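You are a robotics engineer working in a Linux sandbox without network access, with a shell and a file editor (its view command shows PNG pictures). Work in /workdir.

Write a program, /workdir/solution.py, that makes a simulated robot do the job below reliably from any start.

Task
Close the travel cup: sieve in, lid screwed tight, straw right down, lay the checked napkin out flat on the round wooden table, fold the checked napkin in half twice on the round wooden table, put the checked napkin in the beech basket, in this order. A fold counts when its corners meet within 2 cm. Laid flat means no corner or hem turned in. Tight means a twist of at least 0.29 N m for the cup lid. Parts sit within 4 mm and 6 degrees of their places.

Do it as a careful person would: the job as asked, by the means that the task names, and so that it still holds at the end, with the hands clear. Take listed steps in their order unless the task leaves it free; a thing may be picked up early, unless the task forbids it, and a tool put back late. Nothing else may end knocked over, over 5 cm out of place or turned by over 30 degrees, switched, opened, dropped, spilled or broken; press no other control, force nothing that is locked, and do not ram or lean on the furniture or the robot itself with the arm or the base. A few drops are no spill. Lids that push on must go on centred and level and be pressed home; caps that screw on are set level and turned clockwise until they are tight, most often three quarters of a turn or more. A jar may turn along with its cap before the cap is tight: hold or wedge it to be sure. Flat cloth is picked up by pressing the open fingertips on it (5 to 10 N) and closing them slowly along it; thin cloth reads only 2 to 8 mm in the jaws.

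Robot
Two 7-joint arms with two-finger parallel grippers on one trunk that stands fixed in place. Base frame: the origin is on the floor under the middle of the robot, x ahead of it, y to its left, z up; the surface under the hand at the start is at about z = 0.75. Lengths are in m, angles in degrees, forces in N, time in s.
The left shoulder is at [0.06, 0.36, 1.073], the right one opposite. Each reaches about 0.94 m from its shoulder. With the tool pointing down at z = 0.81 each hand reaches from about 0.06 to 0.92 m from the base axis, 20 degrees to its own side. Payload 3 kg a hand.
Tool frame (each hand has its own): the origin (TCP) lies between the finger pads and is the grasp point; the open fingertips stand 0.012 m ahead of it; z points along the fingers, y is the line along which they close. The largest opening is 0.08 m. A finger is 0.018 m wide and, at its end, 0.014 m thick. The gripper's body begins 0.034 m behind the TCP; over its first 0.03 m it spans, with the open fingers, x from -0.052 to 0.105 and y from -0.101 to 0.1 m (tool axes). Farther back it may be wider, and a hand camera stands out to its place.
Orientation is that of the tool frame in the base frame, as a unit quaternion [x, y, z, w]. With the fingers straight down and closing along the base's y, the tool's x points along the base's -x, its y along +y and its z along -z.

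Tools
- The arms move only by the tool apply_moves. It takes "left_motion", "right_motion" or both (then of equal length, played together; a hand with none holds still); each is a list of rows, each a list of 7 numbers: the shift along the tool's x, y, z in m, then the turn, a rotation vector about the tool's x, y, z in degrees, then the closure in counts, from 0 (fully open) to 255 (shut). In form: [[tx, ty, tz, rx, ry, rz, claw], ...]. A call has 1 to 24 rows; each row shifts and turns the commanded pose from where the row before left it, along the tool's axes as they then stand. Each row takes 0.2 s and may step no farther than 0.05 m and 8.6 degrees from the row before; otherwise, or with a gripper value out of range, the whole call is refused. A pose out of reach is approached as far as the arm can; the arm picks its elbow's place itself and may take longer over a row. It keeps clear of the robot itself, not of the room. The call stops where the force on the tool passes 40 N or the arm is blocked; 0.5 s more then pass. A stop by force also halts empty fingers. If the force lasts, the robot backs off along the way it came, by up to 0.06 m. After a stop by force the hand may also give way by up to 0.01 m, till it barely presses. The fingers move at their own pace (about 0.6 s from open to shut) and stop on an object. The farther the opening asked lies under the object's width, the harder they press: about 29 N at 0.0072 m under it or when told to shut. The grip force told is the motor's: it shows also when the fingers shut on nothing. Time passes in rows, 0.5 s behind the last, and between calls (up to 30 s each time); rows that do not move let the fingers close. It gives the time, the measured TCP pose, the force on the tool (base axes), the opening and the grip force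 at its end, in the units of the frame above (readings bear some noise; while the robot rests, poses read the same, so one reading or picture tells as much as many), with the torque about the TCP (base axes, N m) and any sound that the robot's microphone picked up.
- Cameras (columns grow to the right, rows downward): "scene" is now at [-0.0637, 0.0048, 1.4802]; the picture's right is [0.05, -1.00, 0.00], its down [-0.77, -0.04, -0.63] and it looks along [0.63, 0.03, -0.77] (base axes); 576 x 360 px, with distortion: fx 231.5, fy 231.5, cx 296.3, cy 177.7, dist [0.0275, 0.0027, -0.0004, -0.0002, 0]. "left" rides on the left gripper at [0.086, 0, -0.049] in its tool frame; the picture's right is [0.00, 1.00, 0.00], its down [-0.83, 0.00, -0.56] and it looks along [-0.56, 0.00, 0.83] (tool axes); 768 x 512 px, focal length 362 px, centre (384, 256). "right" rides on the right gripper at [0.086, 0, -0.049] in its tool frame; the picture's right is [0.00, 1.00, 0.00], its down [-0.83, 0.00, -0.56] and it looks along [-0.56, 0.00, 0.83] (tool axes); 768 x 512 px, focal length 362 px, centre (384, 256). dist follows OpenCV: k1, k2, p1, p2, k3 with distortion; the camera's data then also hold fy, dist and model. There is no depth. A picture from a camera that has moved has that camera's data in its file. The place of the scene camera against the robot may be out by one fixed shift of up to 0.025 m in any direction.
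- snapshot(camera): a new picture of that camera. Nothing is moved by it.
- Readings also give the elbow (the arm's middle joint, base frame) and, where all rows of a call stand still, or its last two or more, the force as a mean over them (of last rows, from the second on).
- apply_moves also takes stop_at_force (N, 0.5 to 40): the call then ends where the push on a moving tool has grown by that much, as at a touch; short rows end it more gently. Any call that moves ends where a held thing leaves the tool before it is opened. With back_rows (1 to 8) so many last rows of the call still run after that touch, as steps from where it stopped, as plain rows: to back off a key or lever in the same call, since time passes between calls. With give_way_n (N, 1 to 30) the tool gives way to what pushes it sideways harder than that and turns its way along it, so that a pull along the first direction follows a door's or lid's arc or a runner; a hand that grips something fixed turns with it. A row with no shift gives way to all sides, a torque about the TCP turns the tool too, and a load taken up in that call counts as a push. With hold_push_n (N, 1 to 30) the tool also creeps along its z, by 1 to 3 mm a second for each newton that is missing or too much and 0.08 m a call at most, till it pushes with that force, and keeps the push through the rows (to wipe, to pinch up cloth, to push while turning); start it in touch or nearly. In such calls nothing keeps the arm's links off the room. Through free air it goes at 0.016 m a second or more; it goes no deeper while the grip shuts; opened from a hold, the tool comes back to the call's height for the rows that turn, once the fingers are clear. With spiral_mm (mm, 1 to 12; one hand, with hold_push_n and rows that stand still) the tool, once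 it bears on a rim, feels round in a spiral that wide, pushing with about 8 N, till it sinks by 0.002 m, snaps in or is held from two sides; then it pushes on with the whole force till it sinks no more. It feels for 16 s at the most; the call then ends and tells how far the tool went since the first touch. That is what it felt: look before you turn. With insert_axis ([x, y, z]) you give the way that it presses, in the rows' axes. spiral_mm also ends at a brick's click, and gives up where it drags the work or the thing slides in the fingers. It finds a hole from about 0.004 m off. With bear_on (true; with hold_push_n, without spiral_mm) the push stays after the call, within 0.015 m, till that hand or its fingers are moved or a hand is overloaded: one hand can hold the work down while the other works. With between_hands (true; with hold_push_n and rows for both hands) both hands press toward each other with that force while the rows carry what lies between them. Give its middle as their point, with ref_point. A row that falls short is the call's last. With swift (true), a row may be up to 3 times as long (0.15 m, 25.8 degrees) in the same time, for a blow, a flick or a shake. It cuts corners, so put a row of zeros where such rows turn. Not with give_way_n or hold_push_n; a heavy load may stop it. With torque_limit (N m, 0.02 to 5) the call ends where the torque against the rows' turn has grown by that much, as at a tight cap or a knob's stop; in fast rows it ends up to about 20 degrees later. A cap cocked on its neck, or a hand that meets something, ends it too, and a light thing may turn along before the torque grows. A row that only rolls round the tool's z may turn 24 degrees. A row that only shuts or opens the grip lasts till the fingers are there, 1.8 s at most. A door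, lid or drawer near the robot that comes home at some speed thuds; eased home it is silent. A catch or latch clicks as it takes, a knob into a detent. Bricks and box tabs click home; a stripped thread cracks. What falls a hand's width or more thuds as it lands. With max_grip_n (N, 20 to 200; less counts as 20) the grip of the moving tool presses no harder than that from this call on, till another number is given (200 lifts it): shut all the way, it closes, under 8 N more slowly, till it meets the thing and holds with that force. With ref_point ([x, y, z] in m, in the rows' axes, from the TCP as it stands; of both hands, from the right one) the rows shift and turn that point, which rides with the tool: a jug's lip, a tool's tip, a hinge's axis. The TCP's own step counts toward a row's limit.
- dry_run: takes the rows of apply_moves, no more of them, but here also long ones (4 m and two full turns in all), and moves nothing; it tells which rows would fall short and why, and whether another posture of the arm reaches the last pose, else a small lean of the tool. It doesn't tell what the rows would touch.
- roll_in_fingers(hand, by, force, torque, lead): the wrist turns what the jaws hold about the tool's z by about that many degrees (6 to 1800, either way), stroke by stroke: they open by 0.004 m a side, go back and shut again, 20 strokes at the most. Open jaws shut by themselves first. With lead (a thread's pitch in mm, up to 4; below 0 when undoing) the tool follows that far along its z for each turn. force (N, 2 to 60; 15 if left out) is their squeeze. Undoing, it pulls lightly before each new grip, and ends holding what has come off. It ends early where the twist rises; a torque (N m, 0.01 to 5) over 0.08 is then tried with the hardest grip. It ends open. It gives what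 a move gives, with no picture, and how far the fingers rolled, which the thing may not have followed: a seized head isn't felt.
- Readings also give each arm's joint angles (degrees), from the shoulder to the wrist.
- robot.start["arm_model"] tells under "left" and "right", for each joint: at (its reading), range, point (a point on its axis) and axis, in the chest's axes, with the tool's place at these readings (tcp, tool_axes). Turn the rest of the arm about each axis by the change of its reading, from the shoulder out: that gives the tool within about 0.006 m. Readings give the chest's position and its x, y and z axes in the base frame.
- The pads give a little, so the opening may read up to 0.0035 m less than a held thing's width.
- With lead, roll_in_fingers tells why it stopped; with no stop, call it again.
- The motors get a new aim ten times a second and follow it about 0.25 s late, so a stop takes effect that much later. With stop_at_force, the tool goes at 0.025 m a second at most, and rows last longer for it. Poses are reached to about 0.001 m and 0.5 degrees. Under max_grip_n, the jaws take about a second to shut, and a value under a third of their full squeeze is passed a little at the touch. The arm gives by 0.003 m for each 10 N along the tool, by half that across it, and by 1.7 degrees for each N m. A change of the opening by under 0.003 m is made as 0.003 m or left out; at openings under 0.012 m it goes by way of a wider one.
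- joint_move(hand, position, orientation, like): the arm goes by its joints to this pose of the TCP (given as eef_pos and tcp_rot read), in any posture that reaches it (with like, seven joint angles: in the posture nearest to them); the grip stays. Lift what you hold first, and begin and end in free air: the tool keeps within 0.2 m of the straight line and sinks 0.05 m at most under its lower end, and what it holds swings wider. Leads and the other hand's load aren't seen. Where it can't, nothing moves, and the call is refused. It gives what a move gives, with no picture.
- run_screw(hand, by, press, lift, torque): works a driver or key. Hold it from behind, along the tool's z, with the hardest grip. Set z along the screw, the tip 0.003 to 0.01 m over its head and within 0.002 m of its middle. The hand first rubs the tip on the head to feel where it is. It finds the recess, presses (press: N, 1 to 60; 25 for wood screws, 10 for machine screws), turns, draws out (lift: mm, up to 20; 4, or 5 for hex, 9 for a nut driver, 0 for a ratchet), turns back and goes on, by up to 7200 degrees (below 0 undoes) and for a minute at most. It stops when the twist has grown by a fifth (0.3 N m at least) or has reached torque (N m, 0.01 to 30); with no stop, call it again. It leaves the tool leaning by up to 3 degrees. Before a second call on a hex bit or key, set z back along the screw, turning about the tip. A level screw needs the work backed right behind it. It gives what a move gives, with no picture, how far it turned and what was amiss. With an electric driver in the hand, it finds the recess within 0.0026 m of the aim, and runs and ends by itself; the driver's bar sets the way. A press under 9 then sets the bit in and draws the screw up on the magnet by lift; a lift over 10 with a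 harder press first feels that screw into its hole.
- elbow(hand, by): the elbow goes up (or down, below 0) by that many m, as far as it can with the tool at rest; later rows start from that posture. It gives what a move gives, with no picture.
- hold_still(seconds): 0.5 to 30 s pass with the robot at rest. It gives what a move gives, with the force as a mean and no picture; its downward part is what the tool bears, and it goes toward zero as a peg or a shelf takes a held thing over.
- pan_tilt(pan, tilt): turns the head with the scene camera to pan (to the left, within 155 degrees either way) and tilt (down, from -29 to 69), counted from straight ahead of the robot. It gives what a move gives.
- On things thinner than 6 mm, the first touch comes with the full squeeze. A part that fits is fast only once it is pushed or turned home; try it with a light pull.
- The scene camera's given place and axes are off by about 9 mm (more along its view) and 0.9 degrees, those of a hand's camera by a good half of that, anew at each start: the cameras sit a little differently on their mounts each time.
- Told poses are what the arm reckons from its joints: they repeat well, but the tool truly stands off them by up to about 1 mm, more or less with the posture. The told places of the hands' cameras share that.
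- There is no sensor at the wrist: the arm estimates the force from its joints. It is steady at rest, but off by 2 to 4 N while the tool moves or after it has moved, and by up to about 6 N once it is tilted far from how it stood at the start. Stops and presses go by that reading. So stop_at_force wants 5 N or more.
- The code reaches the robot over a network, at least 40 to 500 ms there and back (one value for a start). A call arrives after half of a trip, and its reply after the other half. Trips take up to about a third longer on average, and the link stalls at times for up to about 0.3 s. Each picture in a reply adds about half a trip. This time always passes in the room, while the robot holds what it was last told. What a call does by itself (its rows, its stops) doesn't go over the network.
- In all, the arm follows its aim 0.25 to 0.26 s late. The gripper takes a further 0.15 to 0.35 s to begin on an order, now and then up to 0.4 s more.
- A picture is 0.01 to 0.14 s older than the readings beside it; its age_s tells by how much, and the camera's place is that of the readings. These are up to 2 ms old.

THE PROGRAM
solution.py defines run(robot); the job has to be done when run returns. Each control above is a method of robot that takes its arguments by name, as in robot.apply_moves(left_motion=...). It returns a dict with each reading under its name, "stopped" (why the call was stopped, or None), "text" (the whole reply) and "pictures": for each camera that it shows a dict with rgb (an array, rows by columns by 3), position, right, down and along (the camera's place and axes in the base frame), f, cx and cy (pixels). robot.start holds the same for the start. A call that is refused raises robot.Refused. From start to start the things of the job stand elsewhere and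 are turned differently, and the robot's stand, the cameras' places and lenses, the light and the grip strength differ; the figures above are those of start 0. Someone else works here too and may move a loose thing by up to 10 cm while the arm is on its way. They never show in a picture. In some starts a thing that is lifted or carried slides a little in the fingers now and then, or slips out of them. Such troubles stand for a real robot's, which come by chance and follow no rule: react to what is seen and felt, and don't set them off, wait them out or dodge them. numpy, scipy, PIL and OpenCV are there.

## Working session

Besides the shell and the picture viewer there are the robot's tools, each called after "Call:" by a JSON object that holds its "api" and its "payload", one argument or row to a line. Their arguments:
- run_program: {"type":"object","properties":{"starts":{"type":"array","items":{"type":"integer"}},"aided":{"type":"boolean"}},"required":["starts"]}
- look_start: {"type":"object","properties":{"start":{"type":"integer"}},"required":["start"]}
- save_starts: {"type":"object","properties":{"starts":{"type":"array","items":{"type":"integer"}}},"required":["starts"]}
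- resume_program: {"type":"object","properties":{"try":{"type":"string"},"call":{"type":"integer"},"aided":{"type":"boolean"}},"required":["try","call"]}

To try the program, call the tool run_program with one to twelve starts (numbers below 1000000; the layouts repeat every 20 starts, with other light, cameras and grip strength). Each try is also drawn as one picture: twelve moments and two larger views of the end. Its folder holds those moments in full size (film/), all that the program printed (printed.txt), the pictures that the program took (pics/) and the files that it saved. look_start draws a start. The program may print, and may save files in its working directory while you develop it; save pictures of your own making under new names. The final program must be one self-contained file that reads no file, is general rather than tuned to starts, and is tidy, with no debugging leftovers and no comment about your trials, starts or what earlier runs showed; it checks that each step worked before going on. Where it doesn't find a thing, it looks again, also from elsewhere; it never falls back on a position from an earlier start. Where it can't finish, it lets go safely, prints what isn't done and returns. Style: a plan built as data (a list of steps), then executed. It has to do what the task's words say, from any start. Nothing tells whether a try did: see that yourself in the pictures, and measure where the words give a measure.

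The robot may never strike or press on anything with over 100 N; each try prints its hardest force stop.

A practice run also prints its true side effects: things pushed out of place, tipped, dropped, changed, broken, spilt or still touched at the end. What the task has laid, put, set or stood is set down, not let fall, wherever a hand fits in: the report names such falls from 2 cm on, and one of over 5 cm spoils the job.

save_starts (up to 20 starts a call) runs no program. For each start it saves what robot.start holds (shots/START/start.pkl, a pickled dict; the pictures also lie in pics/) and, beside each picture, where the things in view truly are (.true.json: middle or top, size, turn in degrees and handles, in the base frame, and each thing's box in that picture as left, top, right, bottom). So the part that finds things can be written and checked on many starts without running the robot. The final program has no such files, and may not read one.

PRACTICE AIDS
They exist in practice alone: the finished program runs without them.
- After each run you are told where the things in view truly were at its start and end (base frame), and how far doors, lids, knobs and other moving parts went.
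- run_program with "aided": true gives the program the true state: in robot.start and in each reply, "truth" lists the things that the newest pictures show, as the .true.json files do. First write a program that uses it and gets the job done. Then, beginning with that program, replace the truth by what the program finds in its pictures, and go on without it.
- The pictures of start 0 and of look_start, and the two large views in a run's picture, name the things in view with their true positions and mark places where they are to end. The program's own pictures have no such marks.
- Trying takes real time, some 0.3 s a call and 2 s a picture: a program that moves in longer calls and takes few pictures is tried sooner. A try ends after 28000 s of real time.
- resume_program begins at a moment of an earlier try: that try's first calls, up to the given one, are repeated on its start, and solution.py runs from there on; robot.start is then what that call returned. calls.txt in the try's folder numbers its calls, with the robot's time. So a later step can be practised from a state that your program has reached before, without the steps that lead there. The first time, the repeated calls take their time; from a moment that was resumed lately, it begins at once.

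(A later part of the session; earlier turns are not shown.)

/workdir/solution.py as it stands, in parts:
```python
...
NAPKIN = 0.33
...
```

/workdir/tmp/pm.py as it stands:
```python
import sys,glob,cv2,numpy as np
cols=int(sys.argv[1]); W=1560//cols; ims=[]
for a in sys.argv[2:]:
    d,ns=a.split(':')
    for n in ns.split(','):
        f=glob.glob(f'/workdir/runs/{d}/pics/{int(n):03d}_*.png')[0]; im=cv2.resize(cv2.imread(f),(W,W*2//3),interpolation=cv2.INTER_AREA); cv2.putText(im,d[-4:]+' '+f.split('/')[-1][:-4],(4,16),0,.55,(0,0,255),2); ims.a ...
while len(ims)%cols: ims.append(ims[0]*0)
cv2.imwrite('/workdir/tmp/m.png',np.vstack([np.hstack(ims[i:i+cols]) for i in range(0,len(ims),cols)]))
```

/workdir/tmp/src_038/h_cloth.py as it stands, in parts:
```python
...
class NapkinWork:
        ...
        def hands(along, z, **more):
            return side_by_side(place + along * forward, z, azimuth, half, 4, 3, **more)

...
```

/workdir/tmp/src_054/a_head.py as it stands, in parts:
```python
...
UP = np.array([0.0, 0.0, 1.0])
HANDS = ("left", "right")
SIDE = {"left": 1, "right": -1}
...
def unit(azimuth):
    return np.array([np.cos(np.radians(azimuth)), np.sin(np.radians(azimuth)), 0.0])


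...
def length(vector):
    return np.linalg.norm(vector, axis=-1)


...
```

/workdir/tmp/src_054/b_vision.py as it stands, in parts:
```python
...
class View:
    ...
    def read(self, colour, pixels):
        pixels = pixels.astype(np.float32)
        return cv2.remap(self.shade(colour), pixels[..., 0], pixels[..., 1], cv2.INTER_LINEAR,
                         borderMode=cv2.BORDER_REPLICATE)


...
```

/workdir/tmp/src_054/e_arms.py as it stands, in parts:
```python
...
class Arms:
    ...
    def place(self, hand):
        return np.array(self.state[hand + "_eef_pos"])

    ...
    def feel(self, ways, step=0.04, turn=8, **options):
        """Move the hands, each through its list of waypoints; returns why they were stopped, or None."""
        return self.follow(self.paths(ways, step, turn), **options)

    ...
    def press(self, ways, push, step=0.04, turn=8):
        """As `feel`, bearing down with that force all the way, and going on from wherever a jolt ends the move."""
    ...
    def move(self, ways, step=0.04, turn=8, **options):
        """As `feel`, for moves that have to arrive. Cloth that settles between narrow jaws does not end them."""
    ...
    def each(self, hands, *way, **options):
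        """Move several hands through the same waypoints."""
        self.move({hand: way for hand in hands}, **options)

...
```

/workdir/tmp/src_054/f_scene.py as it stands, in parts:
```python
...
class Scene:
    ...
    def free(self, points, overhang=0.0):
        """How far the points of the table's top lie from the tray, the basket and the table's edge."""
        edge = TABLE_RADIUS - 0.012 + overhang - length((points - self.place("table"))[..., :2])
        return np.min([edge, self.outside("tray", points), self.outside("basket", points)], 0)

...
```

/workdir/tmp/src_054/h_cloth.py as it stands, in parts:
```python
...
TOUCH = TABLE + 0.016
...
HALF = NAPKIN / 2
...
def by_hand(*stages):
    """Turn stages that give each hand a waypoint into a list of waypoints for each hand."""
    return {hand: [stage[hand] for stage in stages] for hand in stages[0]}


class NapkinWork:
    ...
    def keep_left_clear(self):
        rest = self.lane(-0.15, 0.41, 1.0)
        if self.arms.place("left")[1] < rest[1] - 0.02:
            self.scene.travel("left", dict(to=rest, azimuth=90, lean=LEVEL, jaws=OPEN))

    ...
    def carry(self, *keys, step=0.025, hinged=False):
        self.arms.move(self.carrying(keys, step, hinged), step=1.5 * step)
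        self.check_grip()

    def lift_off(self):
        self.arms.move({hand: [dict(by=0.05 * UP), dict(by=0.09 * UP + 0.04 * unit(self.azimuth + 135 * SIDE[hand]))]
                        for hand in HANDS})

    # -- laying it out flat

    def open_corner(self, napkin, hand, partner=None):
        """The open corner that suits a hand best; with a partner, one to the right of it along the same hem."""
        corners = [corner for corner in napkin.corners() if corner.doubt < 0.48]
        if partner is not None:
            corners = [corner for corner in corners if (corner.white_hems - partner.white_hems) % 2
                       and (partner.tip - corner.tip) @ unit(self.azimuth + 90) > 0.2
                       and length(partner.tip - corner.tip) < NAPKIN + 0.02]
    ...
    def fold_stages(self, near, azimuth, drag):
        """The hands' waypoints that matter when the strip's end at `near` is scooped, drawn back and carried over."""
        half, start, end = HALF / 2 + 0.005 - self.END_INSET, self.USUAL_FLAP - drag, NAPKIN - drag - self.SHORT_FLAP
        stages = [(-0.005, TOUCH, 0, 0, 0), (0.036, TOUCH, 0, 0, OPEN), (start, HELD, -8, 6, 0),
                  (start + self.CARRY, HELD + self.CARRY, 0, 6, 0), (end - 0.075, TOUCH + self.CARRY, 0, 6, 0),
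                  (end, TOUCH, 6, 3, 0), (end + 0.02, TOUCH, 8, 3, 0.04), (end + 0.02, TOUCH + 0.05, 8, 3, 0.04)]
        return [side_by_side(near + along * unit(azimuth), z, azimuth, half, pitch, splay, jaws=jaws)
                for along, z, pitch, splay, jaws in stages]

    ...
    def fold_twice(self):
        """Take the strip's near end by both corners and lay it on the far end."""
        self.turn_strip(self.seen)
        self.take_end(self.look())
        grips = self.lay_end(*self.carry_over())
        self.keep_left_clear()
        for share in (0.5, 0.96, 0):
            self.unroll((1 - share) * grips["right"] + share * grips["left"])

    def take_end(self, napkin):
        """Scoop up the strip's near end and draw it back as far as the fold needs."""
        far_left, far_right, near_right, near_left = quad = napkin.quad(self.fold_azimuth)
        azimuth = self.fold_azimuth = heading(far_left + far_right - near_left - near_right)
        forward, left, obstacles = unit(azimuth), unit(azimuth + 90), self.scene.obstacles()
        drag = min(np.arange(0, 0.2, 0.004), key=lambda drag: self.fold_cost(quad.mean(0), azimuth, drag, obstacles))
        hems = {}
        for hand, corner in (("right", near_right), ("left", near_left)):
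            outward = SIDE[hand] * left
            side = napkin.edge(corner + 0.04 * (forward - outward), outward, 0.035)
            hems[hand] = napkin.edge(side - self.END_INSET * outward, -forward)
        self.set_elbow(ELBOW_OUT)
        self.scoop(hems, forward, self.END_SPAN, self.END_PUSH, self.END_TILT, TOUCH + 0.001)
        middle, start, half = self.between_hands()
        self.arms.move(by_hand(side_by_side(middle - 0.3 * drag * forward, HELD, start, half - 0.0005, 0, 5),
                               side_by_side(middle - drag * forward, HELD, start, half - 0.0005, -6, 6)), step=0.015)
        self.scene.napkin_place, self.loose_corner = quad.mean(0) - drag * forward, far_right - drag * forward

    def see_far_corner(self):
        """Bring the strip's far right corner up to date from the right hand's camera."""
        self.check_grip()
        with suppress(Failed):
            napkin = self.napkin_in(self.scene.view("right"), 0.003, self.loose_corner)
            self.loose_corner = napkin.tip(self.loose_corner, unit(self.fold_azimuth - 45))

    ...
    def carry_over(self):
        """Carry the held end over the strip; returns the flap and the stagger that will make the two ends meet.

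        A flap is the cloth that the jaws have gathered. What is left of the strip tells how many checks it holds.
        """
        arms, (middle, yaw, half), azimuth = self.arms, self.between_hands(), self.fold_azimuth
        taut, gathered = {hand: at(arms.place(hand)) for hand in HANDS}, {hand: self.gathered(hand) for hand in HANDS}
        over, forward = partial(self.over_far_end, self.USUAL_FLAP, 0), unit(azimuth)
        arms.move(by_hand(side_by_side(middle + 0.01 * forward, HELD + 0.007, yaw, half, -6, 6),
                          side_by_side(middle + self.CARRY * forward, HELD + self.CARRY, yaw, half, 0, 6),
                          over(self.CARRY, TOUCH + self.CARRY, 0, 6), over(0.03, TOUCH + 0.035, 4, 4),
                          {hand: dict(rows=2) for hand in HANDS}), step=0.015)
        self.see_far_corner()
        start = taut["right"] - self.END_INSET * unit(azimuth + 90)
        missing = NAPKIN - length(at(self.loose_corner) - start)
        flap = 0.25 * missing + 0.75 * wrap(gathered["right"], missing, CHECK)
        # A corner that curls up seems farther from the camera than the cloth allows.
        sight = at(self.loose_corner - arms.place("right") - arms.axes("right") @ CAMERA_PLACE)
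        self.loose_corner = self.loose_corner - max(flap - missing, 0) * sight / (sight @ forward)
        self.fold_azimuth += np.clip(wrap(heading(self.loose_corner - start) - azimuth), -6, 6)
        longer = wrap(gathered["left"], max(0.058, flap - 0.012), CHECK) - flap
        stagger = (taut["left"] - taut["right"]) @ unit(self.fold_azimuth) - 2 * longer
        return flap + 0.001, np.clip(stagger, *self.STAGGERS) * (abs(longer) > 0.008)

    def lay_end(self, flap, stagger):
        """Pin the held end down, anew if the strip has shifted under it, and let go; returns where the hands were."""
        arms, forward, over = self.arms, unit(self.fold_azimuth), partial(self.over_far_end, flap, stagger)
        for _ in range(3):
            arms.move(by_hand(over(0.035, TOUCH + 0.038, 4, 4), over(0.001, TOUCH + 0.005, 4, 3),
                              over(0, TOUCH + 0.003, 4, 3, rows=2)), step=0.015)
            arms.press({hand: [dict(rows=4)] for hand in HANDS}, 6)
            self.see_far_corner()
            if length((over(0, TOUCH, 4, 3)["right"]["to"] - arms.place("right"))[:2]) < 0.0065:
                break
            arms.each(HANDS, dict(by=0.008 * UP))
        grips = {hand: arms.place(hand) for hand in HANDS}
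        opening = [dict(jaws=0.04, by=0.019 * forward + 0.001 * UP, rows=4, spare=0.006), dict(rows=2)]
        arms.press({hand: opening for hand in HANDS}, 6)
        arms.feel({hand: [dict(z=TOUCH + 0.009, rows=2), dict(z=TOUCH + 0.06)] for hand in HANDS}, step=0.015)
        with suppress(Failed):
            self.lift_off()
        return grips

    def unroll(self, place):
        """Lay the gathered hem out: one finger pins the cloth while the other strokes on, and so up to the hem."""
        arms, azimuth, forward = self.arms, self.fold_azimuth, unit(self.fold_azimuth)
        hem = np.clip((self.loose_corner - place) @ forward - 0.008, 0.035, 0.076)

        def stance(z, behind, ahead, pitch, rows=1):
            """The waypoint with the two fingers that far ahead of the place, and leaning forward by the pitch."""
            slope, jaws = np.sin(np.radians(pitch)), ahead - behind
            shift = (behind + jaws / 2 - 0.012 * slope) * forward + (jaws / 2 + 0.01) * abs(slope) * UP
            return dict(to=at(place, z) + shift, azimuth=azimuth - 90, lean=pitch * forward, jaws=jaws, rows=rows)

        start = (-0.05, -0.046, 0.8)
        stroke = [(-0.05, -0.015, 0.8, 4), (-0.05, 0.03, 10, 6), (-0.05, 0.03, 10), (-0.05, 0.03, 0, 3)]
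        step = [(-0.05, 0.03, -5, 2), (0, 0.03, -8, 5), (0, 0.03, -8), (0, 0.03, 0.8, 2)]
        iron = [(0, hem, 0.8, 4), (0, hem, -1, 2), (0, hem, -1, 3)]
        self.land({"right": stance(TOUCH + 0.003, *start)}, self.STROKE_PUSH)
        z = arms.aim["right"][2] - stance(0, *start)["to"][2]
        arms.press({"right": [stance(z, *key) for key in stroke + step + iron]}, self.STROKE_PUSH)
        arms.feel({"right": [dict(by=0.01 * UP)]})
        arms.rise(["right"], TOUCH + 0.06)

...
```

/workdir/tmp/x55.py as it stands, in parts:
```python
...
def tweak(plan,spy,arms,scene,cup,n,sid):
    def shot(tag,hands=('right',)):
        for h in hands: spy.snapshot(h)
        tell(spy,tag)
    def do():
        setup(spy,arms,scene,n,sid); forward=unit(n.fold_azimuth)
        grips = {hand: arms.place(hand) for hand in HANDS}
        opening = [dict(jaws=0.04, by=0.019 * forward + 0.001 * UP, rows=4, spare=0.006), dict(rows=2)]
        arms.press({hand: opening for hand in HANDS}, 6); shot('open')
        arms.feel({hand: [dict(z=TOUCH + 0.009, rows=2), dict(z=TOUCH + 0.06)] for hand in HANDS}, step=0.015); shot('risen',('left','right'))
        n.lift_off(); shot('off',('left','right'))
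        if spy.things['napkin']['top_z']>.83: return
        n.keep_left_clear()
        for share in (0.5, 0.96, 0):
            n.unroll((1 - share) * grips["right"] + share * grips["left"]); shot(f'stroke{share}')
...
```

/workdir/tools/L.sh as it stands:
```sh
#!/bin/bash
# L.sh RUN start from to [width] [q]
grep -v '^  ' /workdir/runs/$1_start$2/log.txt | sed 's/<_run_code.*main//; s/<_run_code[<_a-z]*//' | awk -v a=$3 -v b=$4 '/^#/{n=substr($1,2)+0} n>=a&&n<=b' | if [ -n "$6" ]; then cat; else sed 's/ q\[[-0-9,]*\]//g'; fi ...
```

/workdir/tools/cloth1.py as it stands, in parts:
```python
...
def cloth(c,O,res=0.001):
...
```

Call:
{"api": "resume_program", "payload": {
  "try": "054_start2014",
  "call": 265,
  "aided": true
}}

```text
start 2014: the program ran to its end; ended at 551 s after 35 calls; force stops 1, the hardest at 40 N; side effects: none; picture: runs/056_start2014/film.png
truly, at the start (base frame, m): travel cup middle [0.611, -0.141, 0.814], turned -90.0 degrees; pip sieve middle [0.708, -0.143, 0.773], turned -90.0 degrees; drinking straw middle [0.711, -0.056, 0.849], turned -90.0 degrees; cup lid middle [0.611, -0.054, 0.774], turned -90.0 degrees; checked napkin middle [0.548, -0.379, 0.767], its own corners [[0.65, -0.32, 0.752], [0.642, -0.41, 0.751], [0.563, -0.534, 0.751], [0.457, -0.339, 0.752]], 32% lying open; round wooden table top [0.833, -0.381, 0.75], turned -90.0 degrees; beech basket inside top [0.651, -0.656, 0.755], turned -90.0 degrees; cup tray middle [0.656, -0.101, 0.772], turned -90.0 degrees
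truly, at the end (base frame, m): travel cup middle [0.611, -0.141, 0.814], turned -92.0 degrees; drinking straw middle [0.61, -0.141, 0.853], turned -90.0 degrees; cup lid middle [0.611, -0.141, 0.883], turned -2.0 degrees; checked napkin middle [0.521, -0.339, 0.753], its own corners [[0.594, -0.43, 0.751], [0.607, -0.413, 0.753], [0.603, -0.41, 0.754], [0.591, -0.42, 0.751]], 27% lying open; round wooden table top [0.833, -0.381, 0.75], turned -90.0 degrees; beech basket inside top [0.651, -0.656, 0.755], turned -90.0 degrees; beech basket middle [0.651, -0.656, 0.77], turned -90.0 degrees; cup tray middle [0.656, -0.101, 0.772], turned -90.0 degrees
```

```bash
cd /workdir; cp tmp/sol_054.py solution.py; for d in runs/055_* runs/056_*; do echo $d; grep SAY $d/log.txt; ls $d/pics | grep png | tr '\n' ' '; done
```

```text
runs/055_start2009
SAY 9
SAY undone 0 t 430
SAY pinned [603,-418,751] [[4,-8,0],[-69,15,24],[-68,5,14]] 0.788
SAY open [604,-418,751] [[3,-7,0],[-45,5,19],[-64,4,16]] 0.776
SAY risen [604,-418,751] [[3,-7,0],[-44,5,17],[-76,5,19]] 0.774
SAY off [604,-418,751] [[3,-7,0],[-44,5,17],[-76,5,19]] 0.774
SAY stroke0.5 [608,-417,751] [[4,-8,0],[-14,3,2],[-9,-6,14]] 0.766
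SAY stroke0.96 [612,-415,751] [[3,-7,0],[-15,3,2],[-10,-7,14]] 0.766
SAY stroke0 [609,-416,751] [[4,-8,0],[-16,7,2],[-4,-8,2]] 0.762
SAY F2 25 [4,-8,0],[-16,7,2],[-4,-8,2] 0.762 [609,-416]
SAY undone 0 t 484
261_right.png 263_right.png 265_left.png 266_right.png 268_left.png 269_right.png 279_right.png 287_right.png 296_right.png runs/056_start2014
SAY 0
SAY undone 0 t 496
SAY pinned [596,-420,751] [[4,-10,0],[-67,-11,10],[-66,-6,7]] 0.798
SAY open [597,-419,751] [[4,-10,0],[-57,-20,14],[-60,-6,30]] 0.788
SAY risen [597,-419,751] [[3,-10,0],[-59,-12,8],[-91,-4,11]] 0.835
SAY off [596,-420,751] [[3,-10,0],[-48,1,9],[-81,7,12]] 0.769
SAY stroke0.5 [599,-420,751] [[3,-10,0],[17,8,1],[10,11,2]] 0.767
SAY stroke0.96 [596,-418,751] [[3,-10,0],[16,8,1],[9,9,3]] 0.767
SAY stroke0 [591,-420,751] [[3,-10,0],[16,7,2],[12,10,3]] 0.767
SAY F2 22 [3,-10,0],[16,7,2],[12,10,3] 0.767 [591,-420]
SAY undone 0 t 550
309_right.png 311_right.png 313_left.png 314_right.png 316_left.png 317_right.png 327_right.png 336_right.png 345_right.png 
```

```bash
cd /workdir; python3 tmp/pm.py 3 055_start2009:263,266,269,279,287,296 056_start2014:311,314,317,313,327,345
```

```text
(no output)
```

View /workdir/tmp/m.png

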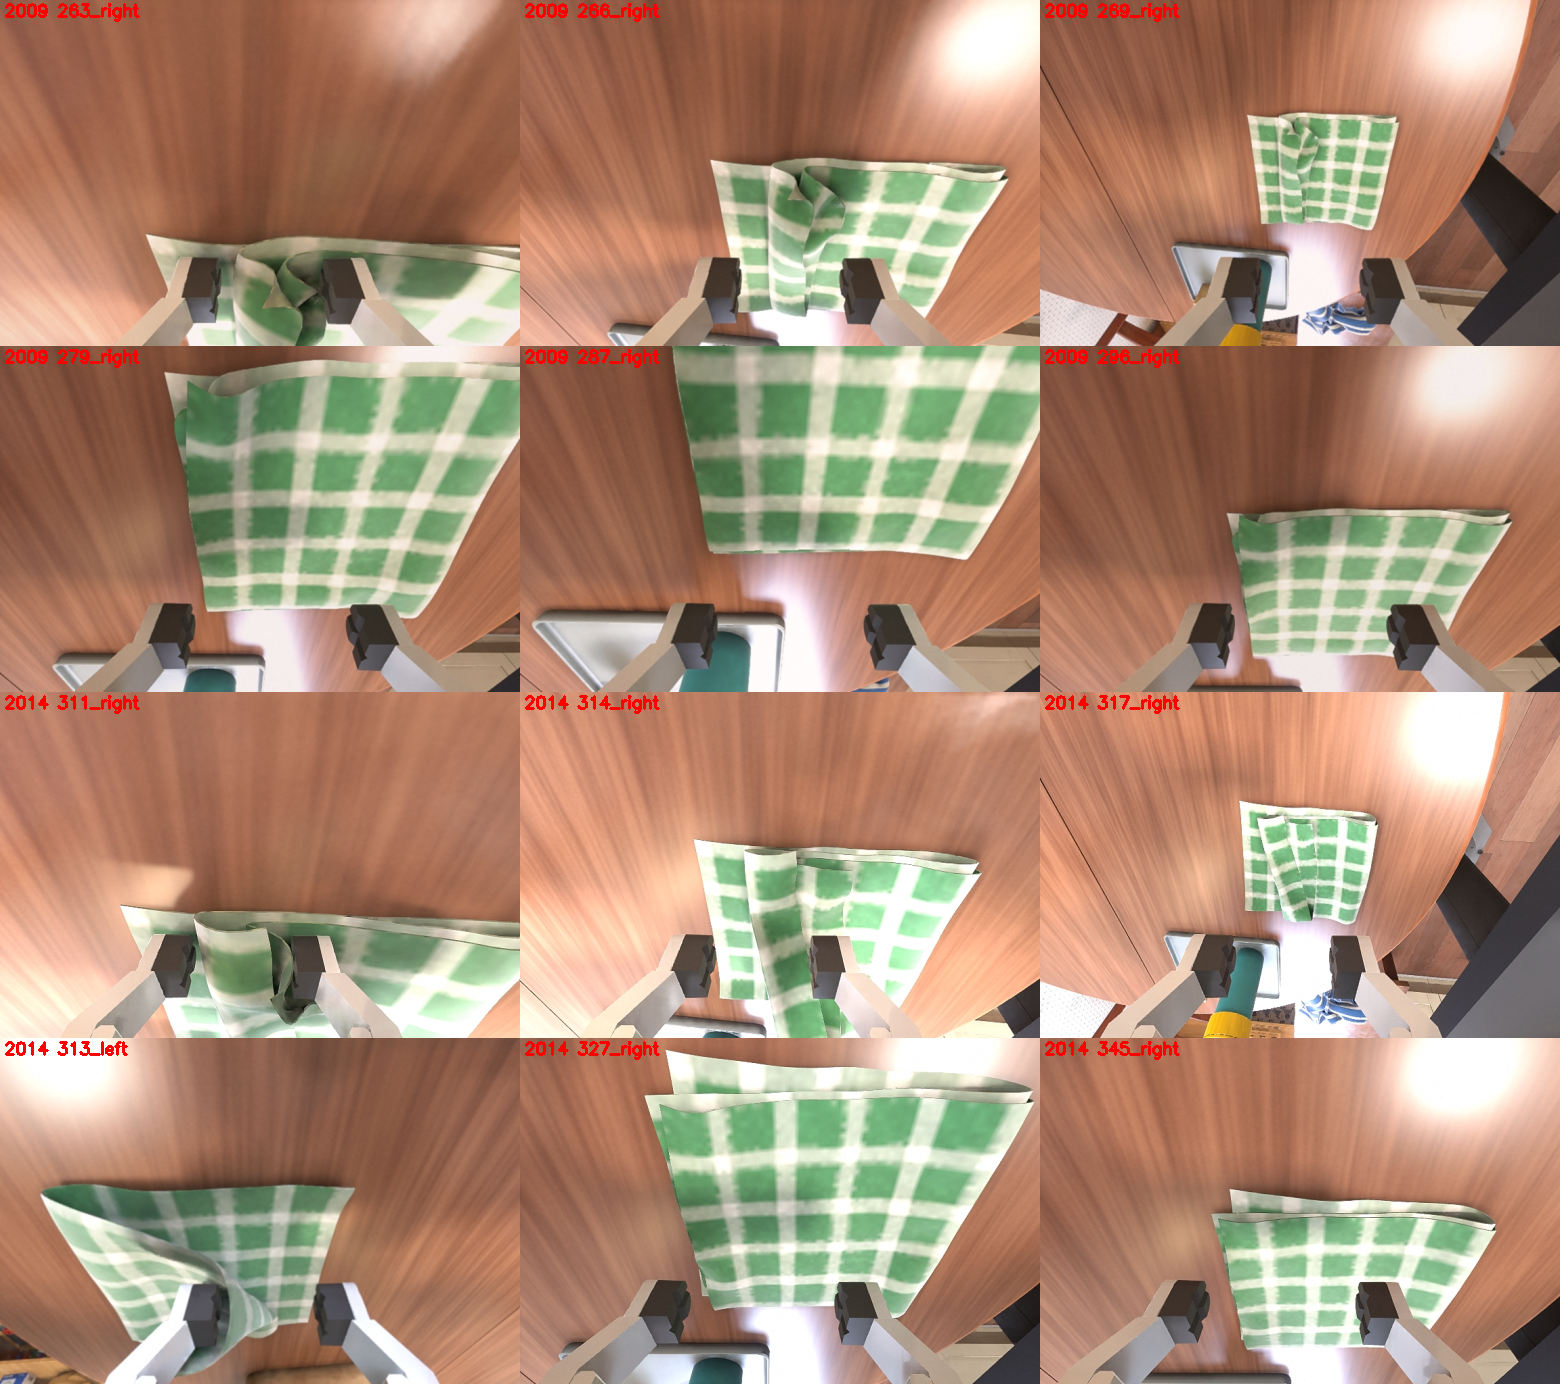

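```bash
cd /workdir; python3 - <<'E'
p='src/h_cloth.py'; s=open(p).read()
old=s[s.index('    def lift_off(self):'):s.index('    # -- laying it out flat')]
new='''    def lift_off(self, hands=HANDS):
        self.arms.move({hand: [dict(by=0.05 * UP), dict(by=0.09 * UP + 0.04 * unit(self.azimuth + 135 * SIDE[hand]))]
                        for hand in hands})

'''
s=s.replace(old,new)
old='''        grips = self.lay_end(*self.carry_over())
        self.keep_left_clear()
'''
new='''        self.lay_end(*self.carry_over())
        grips = {hand: self.arms.place(hand) for hand in HANDS}
        self.leave_end()
'''
assert old in s; s=s.replace(old,new)
old=s[s.index('    def lay_end(self'):s.index('    def unroll(self')]
new='''    def lay_end(self, flap, stagger):
        """Pin the held end down, anew if the strip has shifted under it."""
        arms, over = self.arms, partial(self.over_far_end, flap, stagger)
        for _ in range(3):
            arms.move(by_hand(over(0.035, TOUCH + 0.038, 4, 4), over(0.001, TOUCH + 0.005, 4, 3),
                              over(0, TOUCH + 0.003, 4, 3, rows=2)), step=0.015)
            arms.press({hand: [dict(rows=4)] for hand in HANDS}, 6)
            self.see_far_corner()
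            if length((over(0, TOUCH, 4, 3)["right"]["to"] - arms.place("right"))[:2]) < 0.0065:
                break
            arms.each(HANDS, dict(by=0.008 * UP))

    def leave_end(self):
        """Open the jaws along the cloth. The right hand goes on pinning it while the left one pulls free."""
        arms, forward = self.arms, unit(self.fold_azimuth)
        opening = [dict(jaws=0.04, by=0.019 * forward + 0.001 * UP, rows=4, spare=0.006), dict(rows=2)]
        arms.press({hand: opening for hand in HANDS}, 6)
        arms.feel({"right": [dict(rows=2)]}, hold_push_n=8, bear_on=True)
        for hand in HANDS:
            arms.feel({hand: [dict(z=TOUCH + 0.009, rows=2), dict(z=TOUCH + 0.06)]}, step=0.015)
            with suppress(Failed):
                self.lift_off([hand])
        self.keep_left_clear()

'''
s=s.replace(old,new)
open(p,'w').write(s)
s=open('tmp/x55.py').read()
a=s.index("        opening = [dict"); b=s.index("        if spy.things")
s=s[:a]+'''        lo=n.lift_off
        def lift(hands):
            shot('risen',hands); lo(hands); shot('off',hands+['right']*(hands[0]=='left'))
        n.lift_off=lift; n.leave_end()
'''+s[b:]
open('tmp/x57.py','w').write(s)
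E
tools/build.sh tmp/x57.py
```

```text
2157 solution.py
```

Call:
{"api": "resume_program", "payload": {
  "try": "054_start2014",
  "call": 265,
  "aided": true
}}

```text
start 2014: the program ran to its end; ended at 555 s after 38 calls; force stops 1, the hardest at 40 N; side effects: none; picture: runs/057_start2014/film.png
truly, at the start (base frame, m): travel cup middle [0.611, -0.141, 0.814], turned -90.0 degrees; pip sieve middle [0.708, -0.143, 0.773], turned -90.0 degrees; drinking straw middle [0.711, -0.056, 0.849], turned -90.0 degrees; cup lid middle [0.611, -0.054, 0.774], turned -90.0 degrees; checked napkin middle [0.548, -0.379, 0.767], its own corners [[0.65, -0.32, 0.752], [0.642, -0.41, 0.751], [0.563, -0.534, 0.751], [0.457, -0.339, 0.752]], 32% lying open; round wooden table top [0.833, -0.381, 0.75], turned -90.0 degrees; beech basket inside top [0.651, -0.656, 0.755], turned -90.0 degrees; cup tray middle [0.656, -0.101, 0.772], turned -90.0 degrees
truly, at the end (base frame, m): travel cup middle [0.611, -0.141, 0.814], turned -92.0 degrees; drinking straw middle [0.61, -0.141, 0.853], turned -90.0 degrees; cup lid middle [0.611, -0.141, 0.883], turned -2.0 degrees; checked napkin middle [0.515, -0.351, 0.752], its own corners [[0.598, -0.429, 0.751], [0.599, -0.431, 0.752], [0.594, -0.428, 0.754], [0.594, -0.419, 0.751]], 27% lying open; round wooden table top [0.833, -0.381, 0.75], turned -90.0 degrees; beech basket inside top [0.651, -0.656, 0.755], turned -90.0 degrees; beech basket middle [0.651, -0.656, 0.77], turned -90.0 degrees; cup tray middle [0.656, -0.101, 0.772], turned -90.0 degrees
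```

```bash
cd /workdir; cp tmp/sol_054.py solution.py; for d in runs/057_*; do echo $d; grep SAY $d/log.txt; ls $d/pics | grep png | tr '\n' ' '; done; tools/L.sh 057 2014 197 212 220; python3 tmp/pm.py 3 057_start2014:$(ls runs/057_start2014/pics | grep png | cut -c1-3 | tail -n +2 | head -6 | paste -sd,)
```

```text
runs/057_start2014
SAY 0
SAY undone 0 t 496
SAY pinned [596,-420,751] [[4,-10,0],[-67,-11,10],[-66,-6,7]] 0.798
SAY risen [597,-420,751] [[4,-10,0],[-58,-17,10],[-70,-3,35]] 0.786
SAY off [597,-420,751] [[4,-10,0],[-58,-17,10],[-70,-3,35]] 0.786
SAY risen [597,-420,751] [[4,-10,0],[-58,-17,9],[-91,-9,13]] 0.77
SAY off [597,-420,751] [[4,-10,0],[-58,-17,9],[-91,-9,13]] 0.77
SAY stroke0.5 [600,-419,751] [[4,-10,0],[6,-12,2],[-1,-10,3]] 0.763
SAY stroke0.96 [597,-416,751] [[4,-10,0],[6,-13,2],[-3,-11,3]] 0.76
SAY stroke0 [594,-419,751] [[4,-10,0],[5,-12,1],[0,-9,3]] 0.76
SAY F2 13 [4,-10,0],[5,-12,1],[0,-9,3] 0.76 [594,-419]
SAY undone 0 t 554
310_right.png 314_left.png 316_left.png 317_right.png 319_right.png 321_right.png 331_right.png 340_right.png 349_right.png #198 PIC right setup [[600,-430,751],[529,-431,761],[530,-426,758],[596,-420,751]] 0.26 0.798
SAY pinned [596,-420,751] [[4,-10,0],[-67,-11,10],[-66,-6,7]] 0.798
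#199 t498 leave_end l[547,-281,766] F[2,0,7] T-0.13 w0.0391 g0 r[549,-417,768] F[0,-2,3] T0.07 w0.0396 g0 
#200 t499 leave_end r[549,-417,767] F[-1,-1,8] T-0.18 w0.0396 g0 
#201 t501 leave_end l[546,-279,824] F[0,-1,-1] T-0.1 w0.0396 g0 
#202 PIC left shot<lift<leave_end [[601,-430,751],[539,-437,761],[527,-423,786],[597,-420,751]] 0.26 0.786
SAY risen [597,-420,751] [[4,-10,0],[-58,-17,10],[-70,-3,35]] 0.786
#203 t503 lift_off<lift<leave_end l[518,-251,964] F[0,-1,0] T0.08 w0.0396 g0 
#204 PIC left shot<lift<leave_end [[601,-430,751],[539,-437,761],[527,-423,786],[597,-420,751]] 0.26 0.786
#205 PIC right shot<lift<leave_end [[601,-430,751],[539,-437,761],[527,-423,786],[597,-420,751]] 0.26 0.786
SAY off [597,-420,751] [[4,-10,0],[-58,-17,10],[-70,-3,35]] 0.786
#206 t505 leave_end r[549,-418,825] F[0,-1,0] T-0.3 w0.0396 g0 
#207 PIC right shot<lift<leave_end [[601,-430,751],[539,-437,760],[506,-429,764],[597,-420,751]] 0.26 0.77
SAY risen [597,-420,751] [[4,-10,0],[-58,-17,9],[-91,-9,13]] 0.77
#208 t507 lift_off<lift<leave_end r[521,-445,965] F[0,-2,0] T-0.27 w0.0396 g0 
#209 PIC right shot<lift<leave_end [[601,-430,751],[539,-437,760],[506,-429,764],[597,-420,751]] 0.26 0.77
SAY off [597,-420,751] [[4,-10,0],[-58,-17,9],[-91,-9,13]] 0.77
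#210 t510 travel<keep_left_clear<leave_end l[398,43,1000] F[2,0,1] T0.02 w0.0799 g0 
#211 t512 travel<land<unroll r[481,-351,834] F[0,-2,0] T-0.19 w0.0031 g0 
#212 t513 land<unroll r[481,-350,769] F[0,0,0] T-0.01 w0.0031 g0 
```

View /workdir/tmp/m.png

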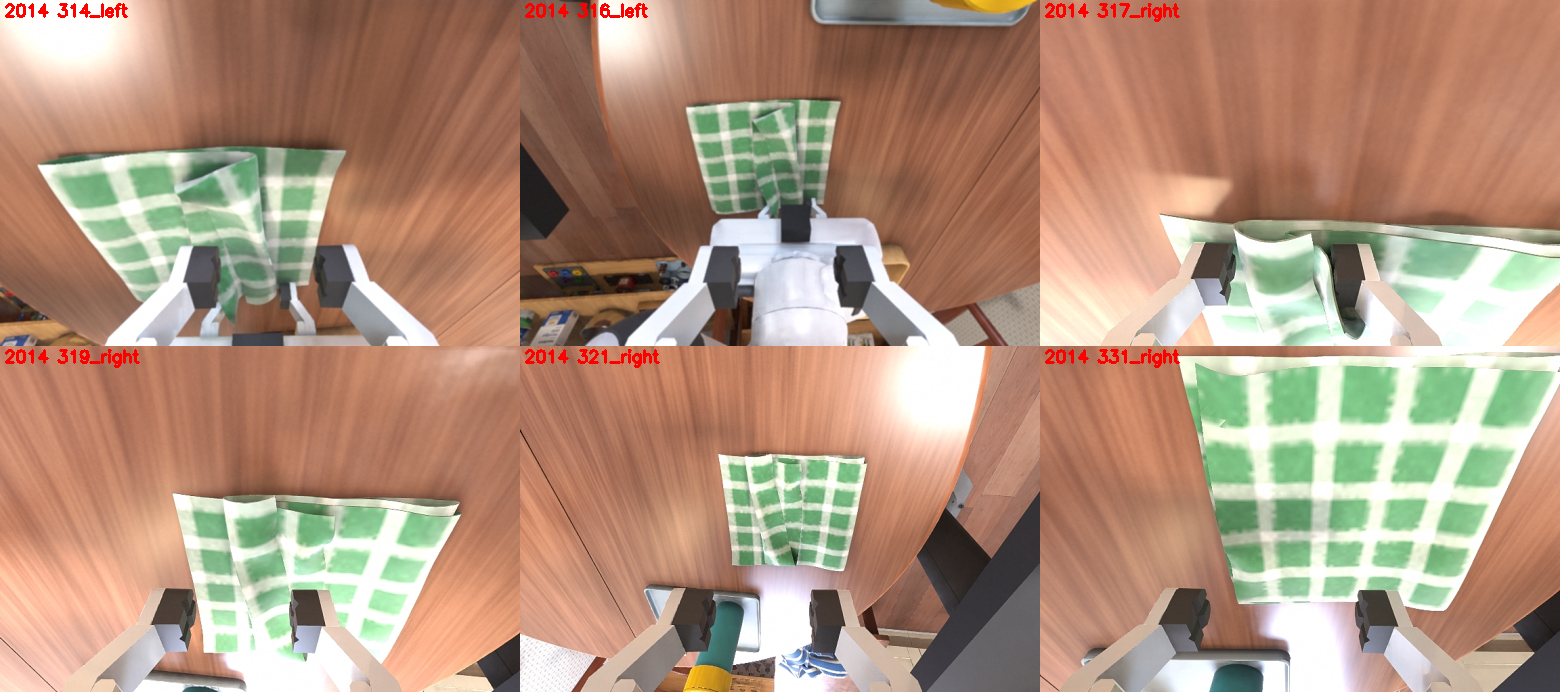

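```bash
cd /workdir; grep -h "END_INSET, END_SPAN" runs/0*/solution.py | sort | uniq -c; python3 - <<'E'
import cv2,glob,numpy as np
def crop(d,n,x,y,r=64):
    im=cv2.imread(glob.glob(f'/workdir/runs/{d}/pics/{n:03d}_*.png')[0]); im=cv2.copyMakeBorder(im,0,80,0,0,0)
    return cv2.resize(im[y-r:y+r,x-r:x+r],(390,390),interpolation=cv2.INTER_CUBIC)
a=[crop('055_start2009',263,410,430),crop('055_start2009',266,415,290),crop('055_start2009',279,300,80),crop('054_start2009',254,395,430,80)]
b=[crop('054_start2009',260,395,420,80),crop('054_start2018',276,405,420,80)]
for s in ('2002','2019'):
    L=sorted(glob.glob(f'/workdir/runs/054_start{s}/pics/*_left.png'))[-1]; n=int(L.split('/')[-1][:3])
    R=[int(f.split('/')[-1][:3]) for f in sorted(glob.glob(f'/workdir/runs/054_start{s}/pics/*_right.png'))]; R=[k for k in R if k>n][2]
    b.append(crop(f'054_start{s}',R,395,420,80))
cv2.imwrite('/workdir/tmp/m.png',np.vstack([np.hstack(a),np.hstack(b)]))
E
```

```text
     30     END_INSET, END_SPAN, END_PUSH, END_TILT = 0.015, 0.078, 14, 1.5
    141     END_INSET, END_SPAN, END_PUSH, END_TILT = 0.015, 0.078, 22, 0.7
     24     END_INSET, END_SPAN, END_PUSH, END_TILT = 0.015, 0.078, 22, 1.5
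```

View /workdir/tmp/m.png

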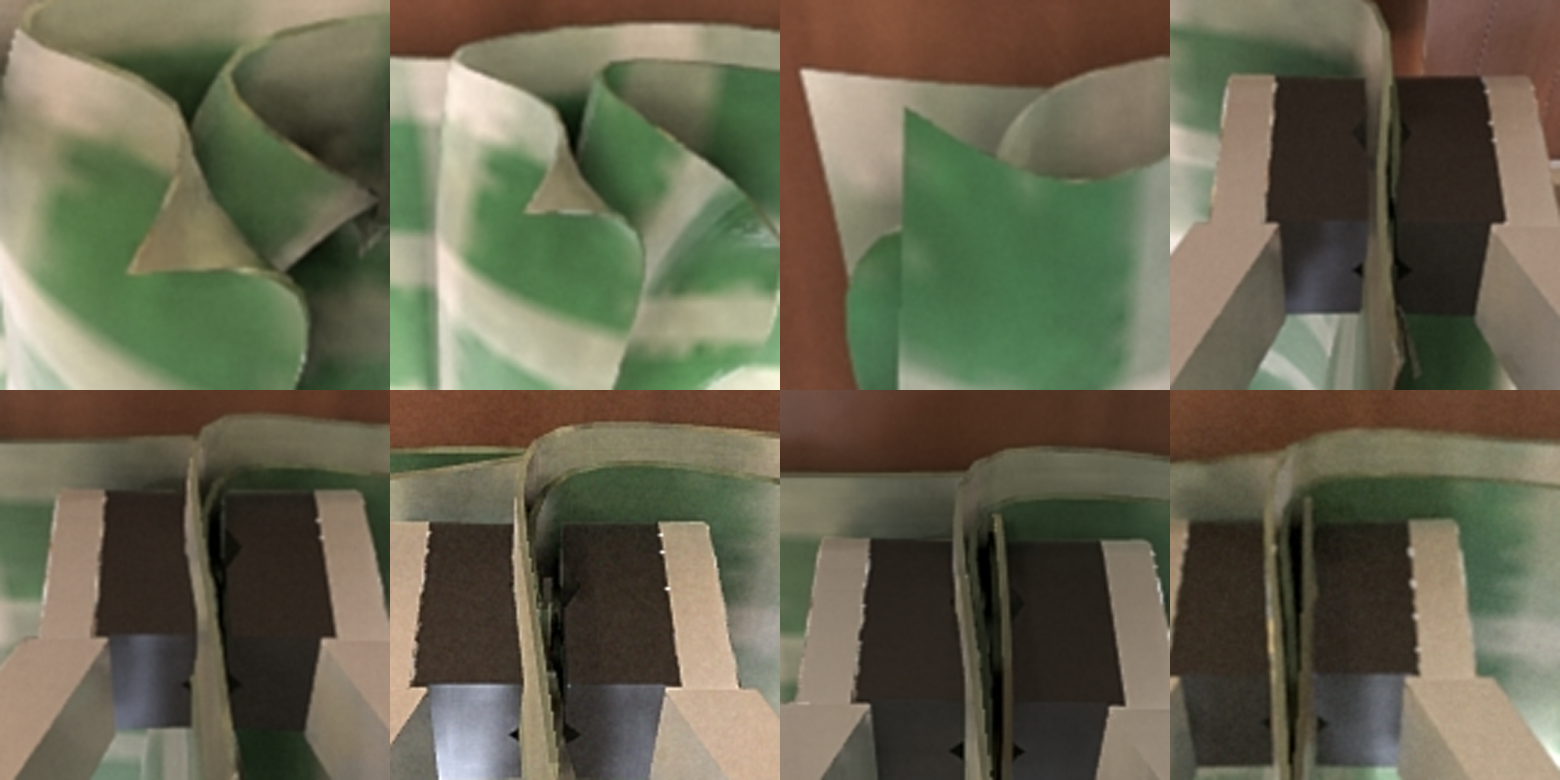

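```bash
cd /workdir; python3 - <<'E'
p='src/h_cloth.py'; s=open(p).read()
def sub(old,new):
    global s
    assert s.count(old)==1,old; s=s.replace(old,new)
sub('''    END_INSET, END_SPAN, END_PUSH, END_TILT = 0.015, 0.078, 22, 0.7
    SHORT_FLAP, USUAL_FLAP, CARRY, LAY_INSET = 0.048, 0.069, 0.055, 0.013
''','''    END_INSETS = {"left": 0.012, "right": 0.019}  # the loose corners have to stay outside the pads
    END_SPAN, END_PUSH, END_TILT = 0.078, 22, 0.7
    SHORT_FLAP, USUAL_FLAP, CARRY, LAY_INSET = 0.048, 0.069, 0.055, 0.017
''')
sub('''        half, start, end = HALF / 2 + 0.005 - self.END_INSET, self.USUAL_FLAP - drag, NAPKIN - drag - self.SHORT_FLAP
''','''        half = (HALF + 0.01 - sum(self.END_INSETS.values())) / 2
        start, end = self.USUAL_FLAP - drag, NAPKIN - drag - self.SHORT_FLAP
''')
sub('side - self.END_INSET * outward','side - self.END_INSETS[hand] * outward')
sub('taut["right"] - self.END_INSET * unit','taut["right"] - self.END_INSETS["right"] * unit')
open(p,'w').write(s)
E
grep -n "END_INSET\b" src/*.py; tools/build.sh tmp/x47.py; timeout 250 python3 tools/smoke.py 9 2>&1 | grep -v ^NEAR | tail -8 | cut -c1-300; tail -3 tmp/dry/log.txt | cut -c1-200; tools/build.sh; python3 -m pyflakes solution.py 2>&1 | head; awk 'length>120' solution.py | wc -l; grep -n -i "open(\|pickle\|truth\|debug\|run [0-9]\|start [0-9]" solution.py | head
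```

```text
2151 solution.py

robot time 246 cpu 21
HEMS [4,2] 0.9
SIDES [161,161,160,161] 25
SAY undone 0 t 246
2052 solution.py
python3.13: No module named pyflakes
0
```

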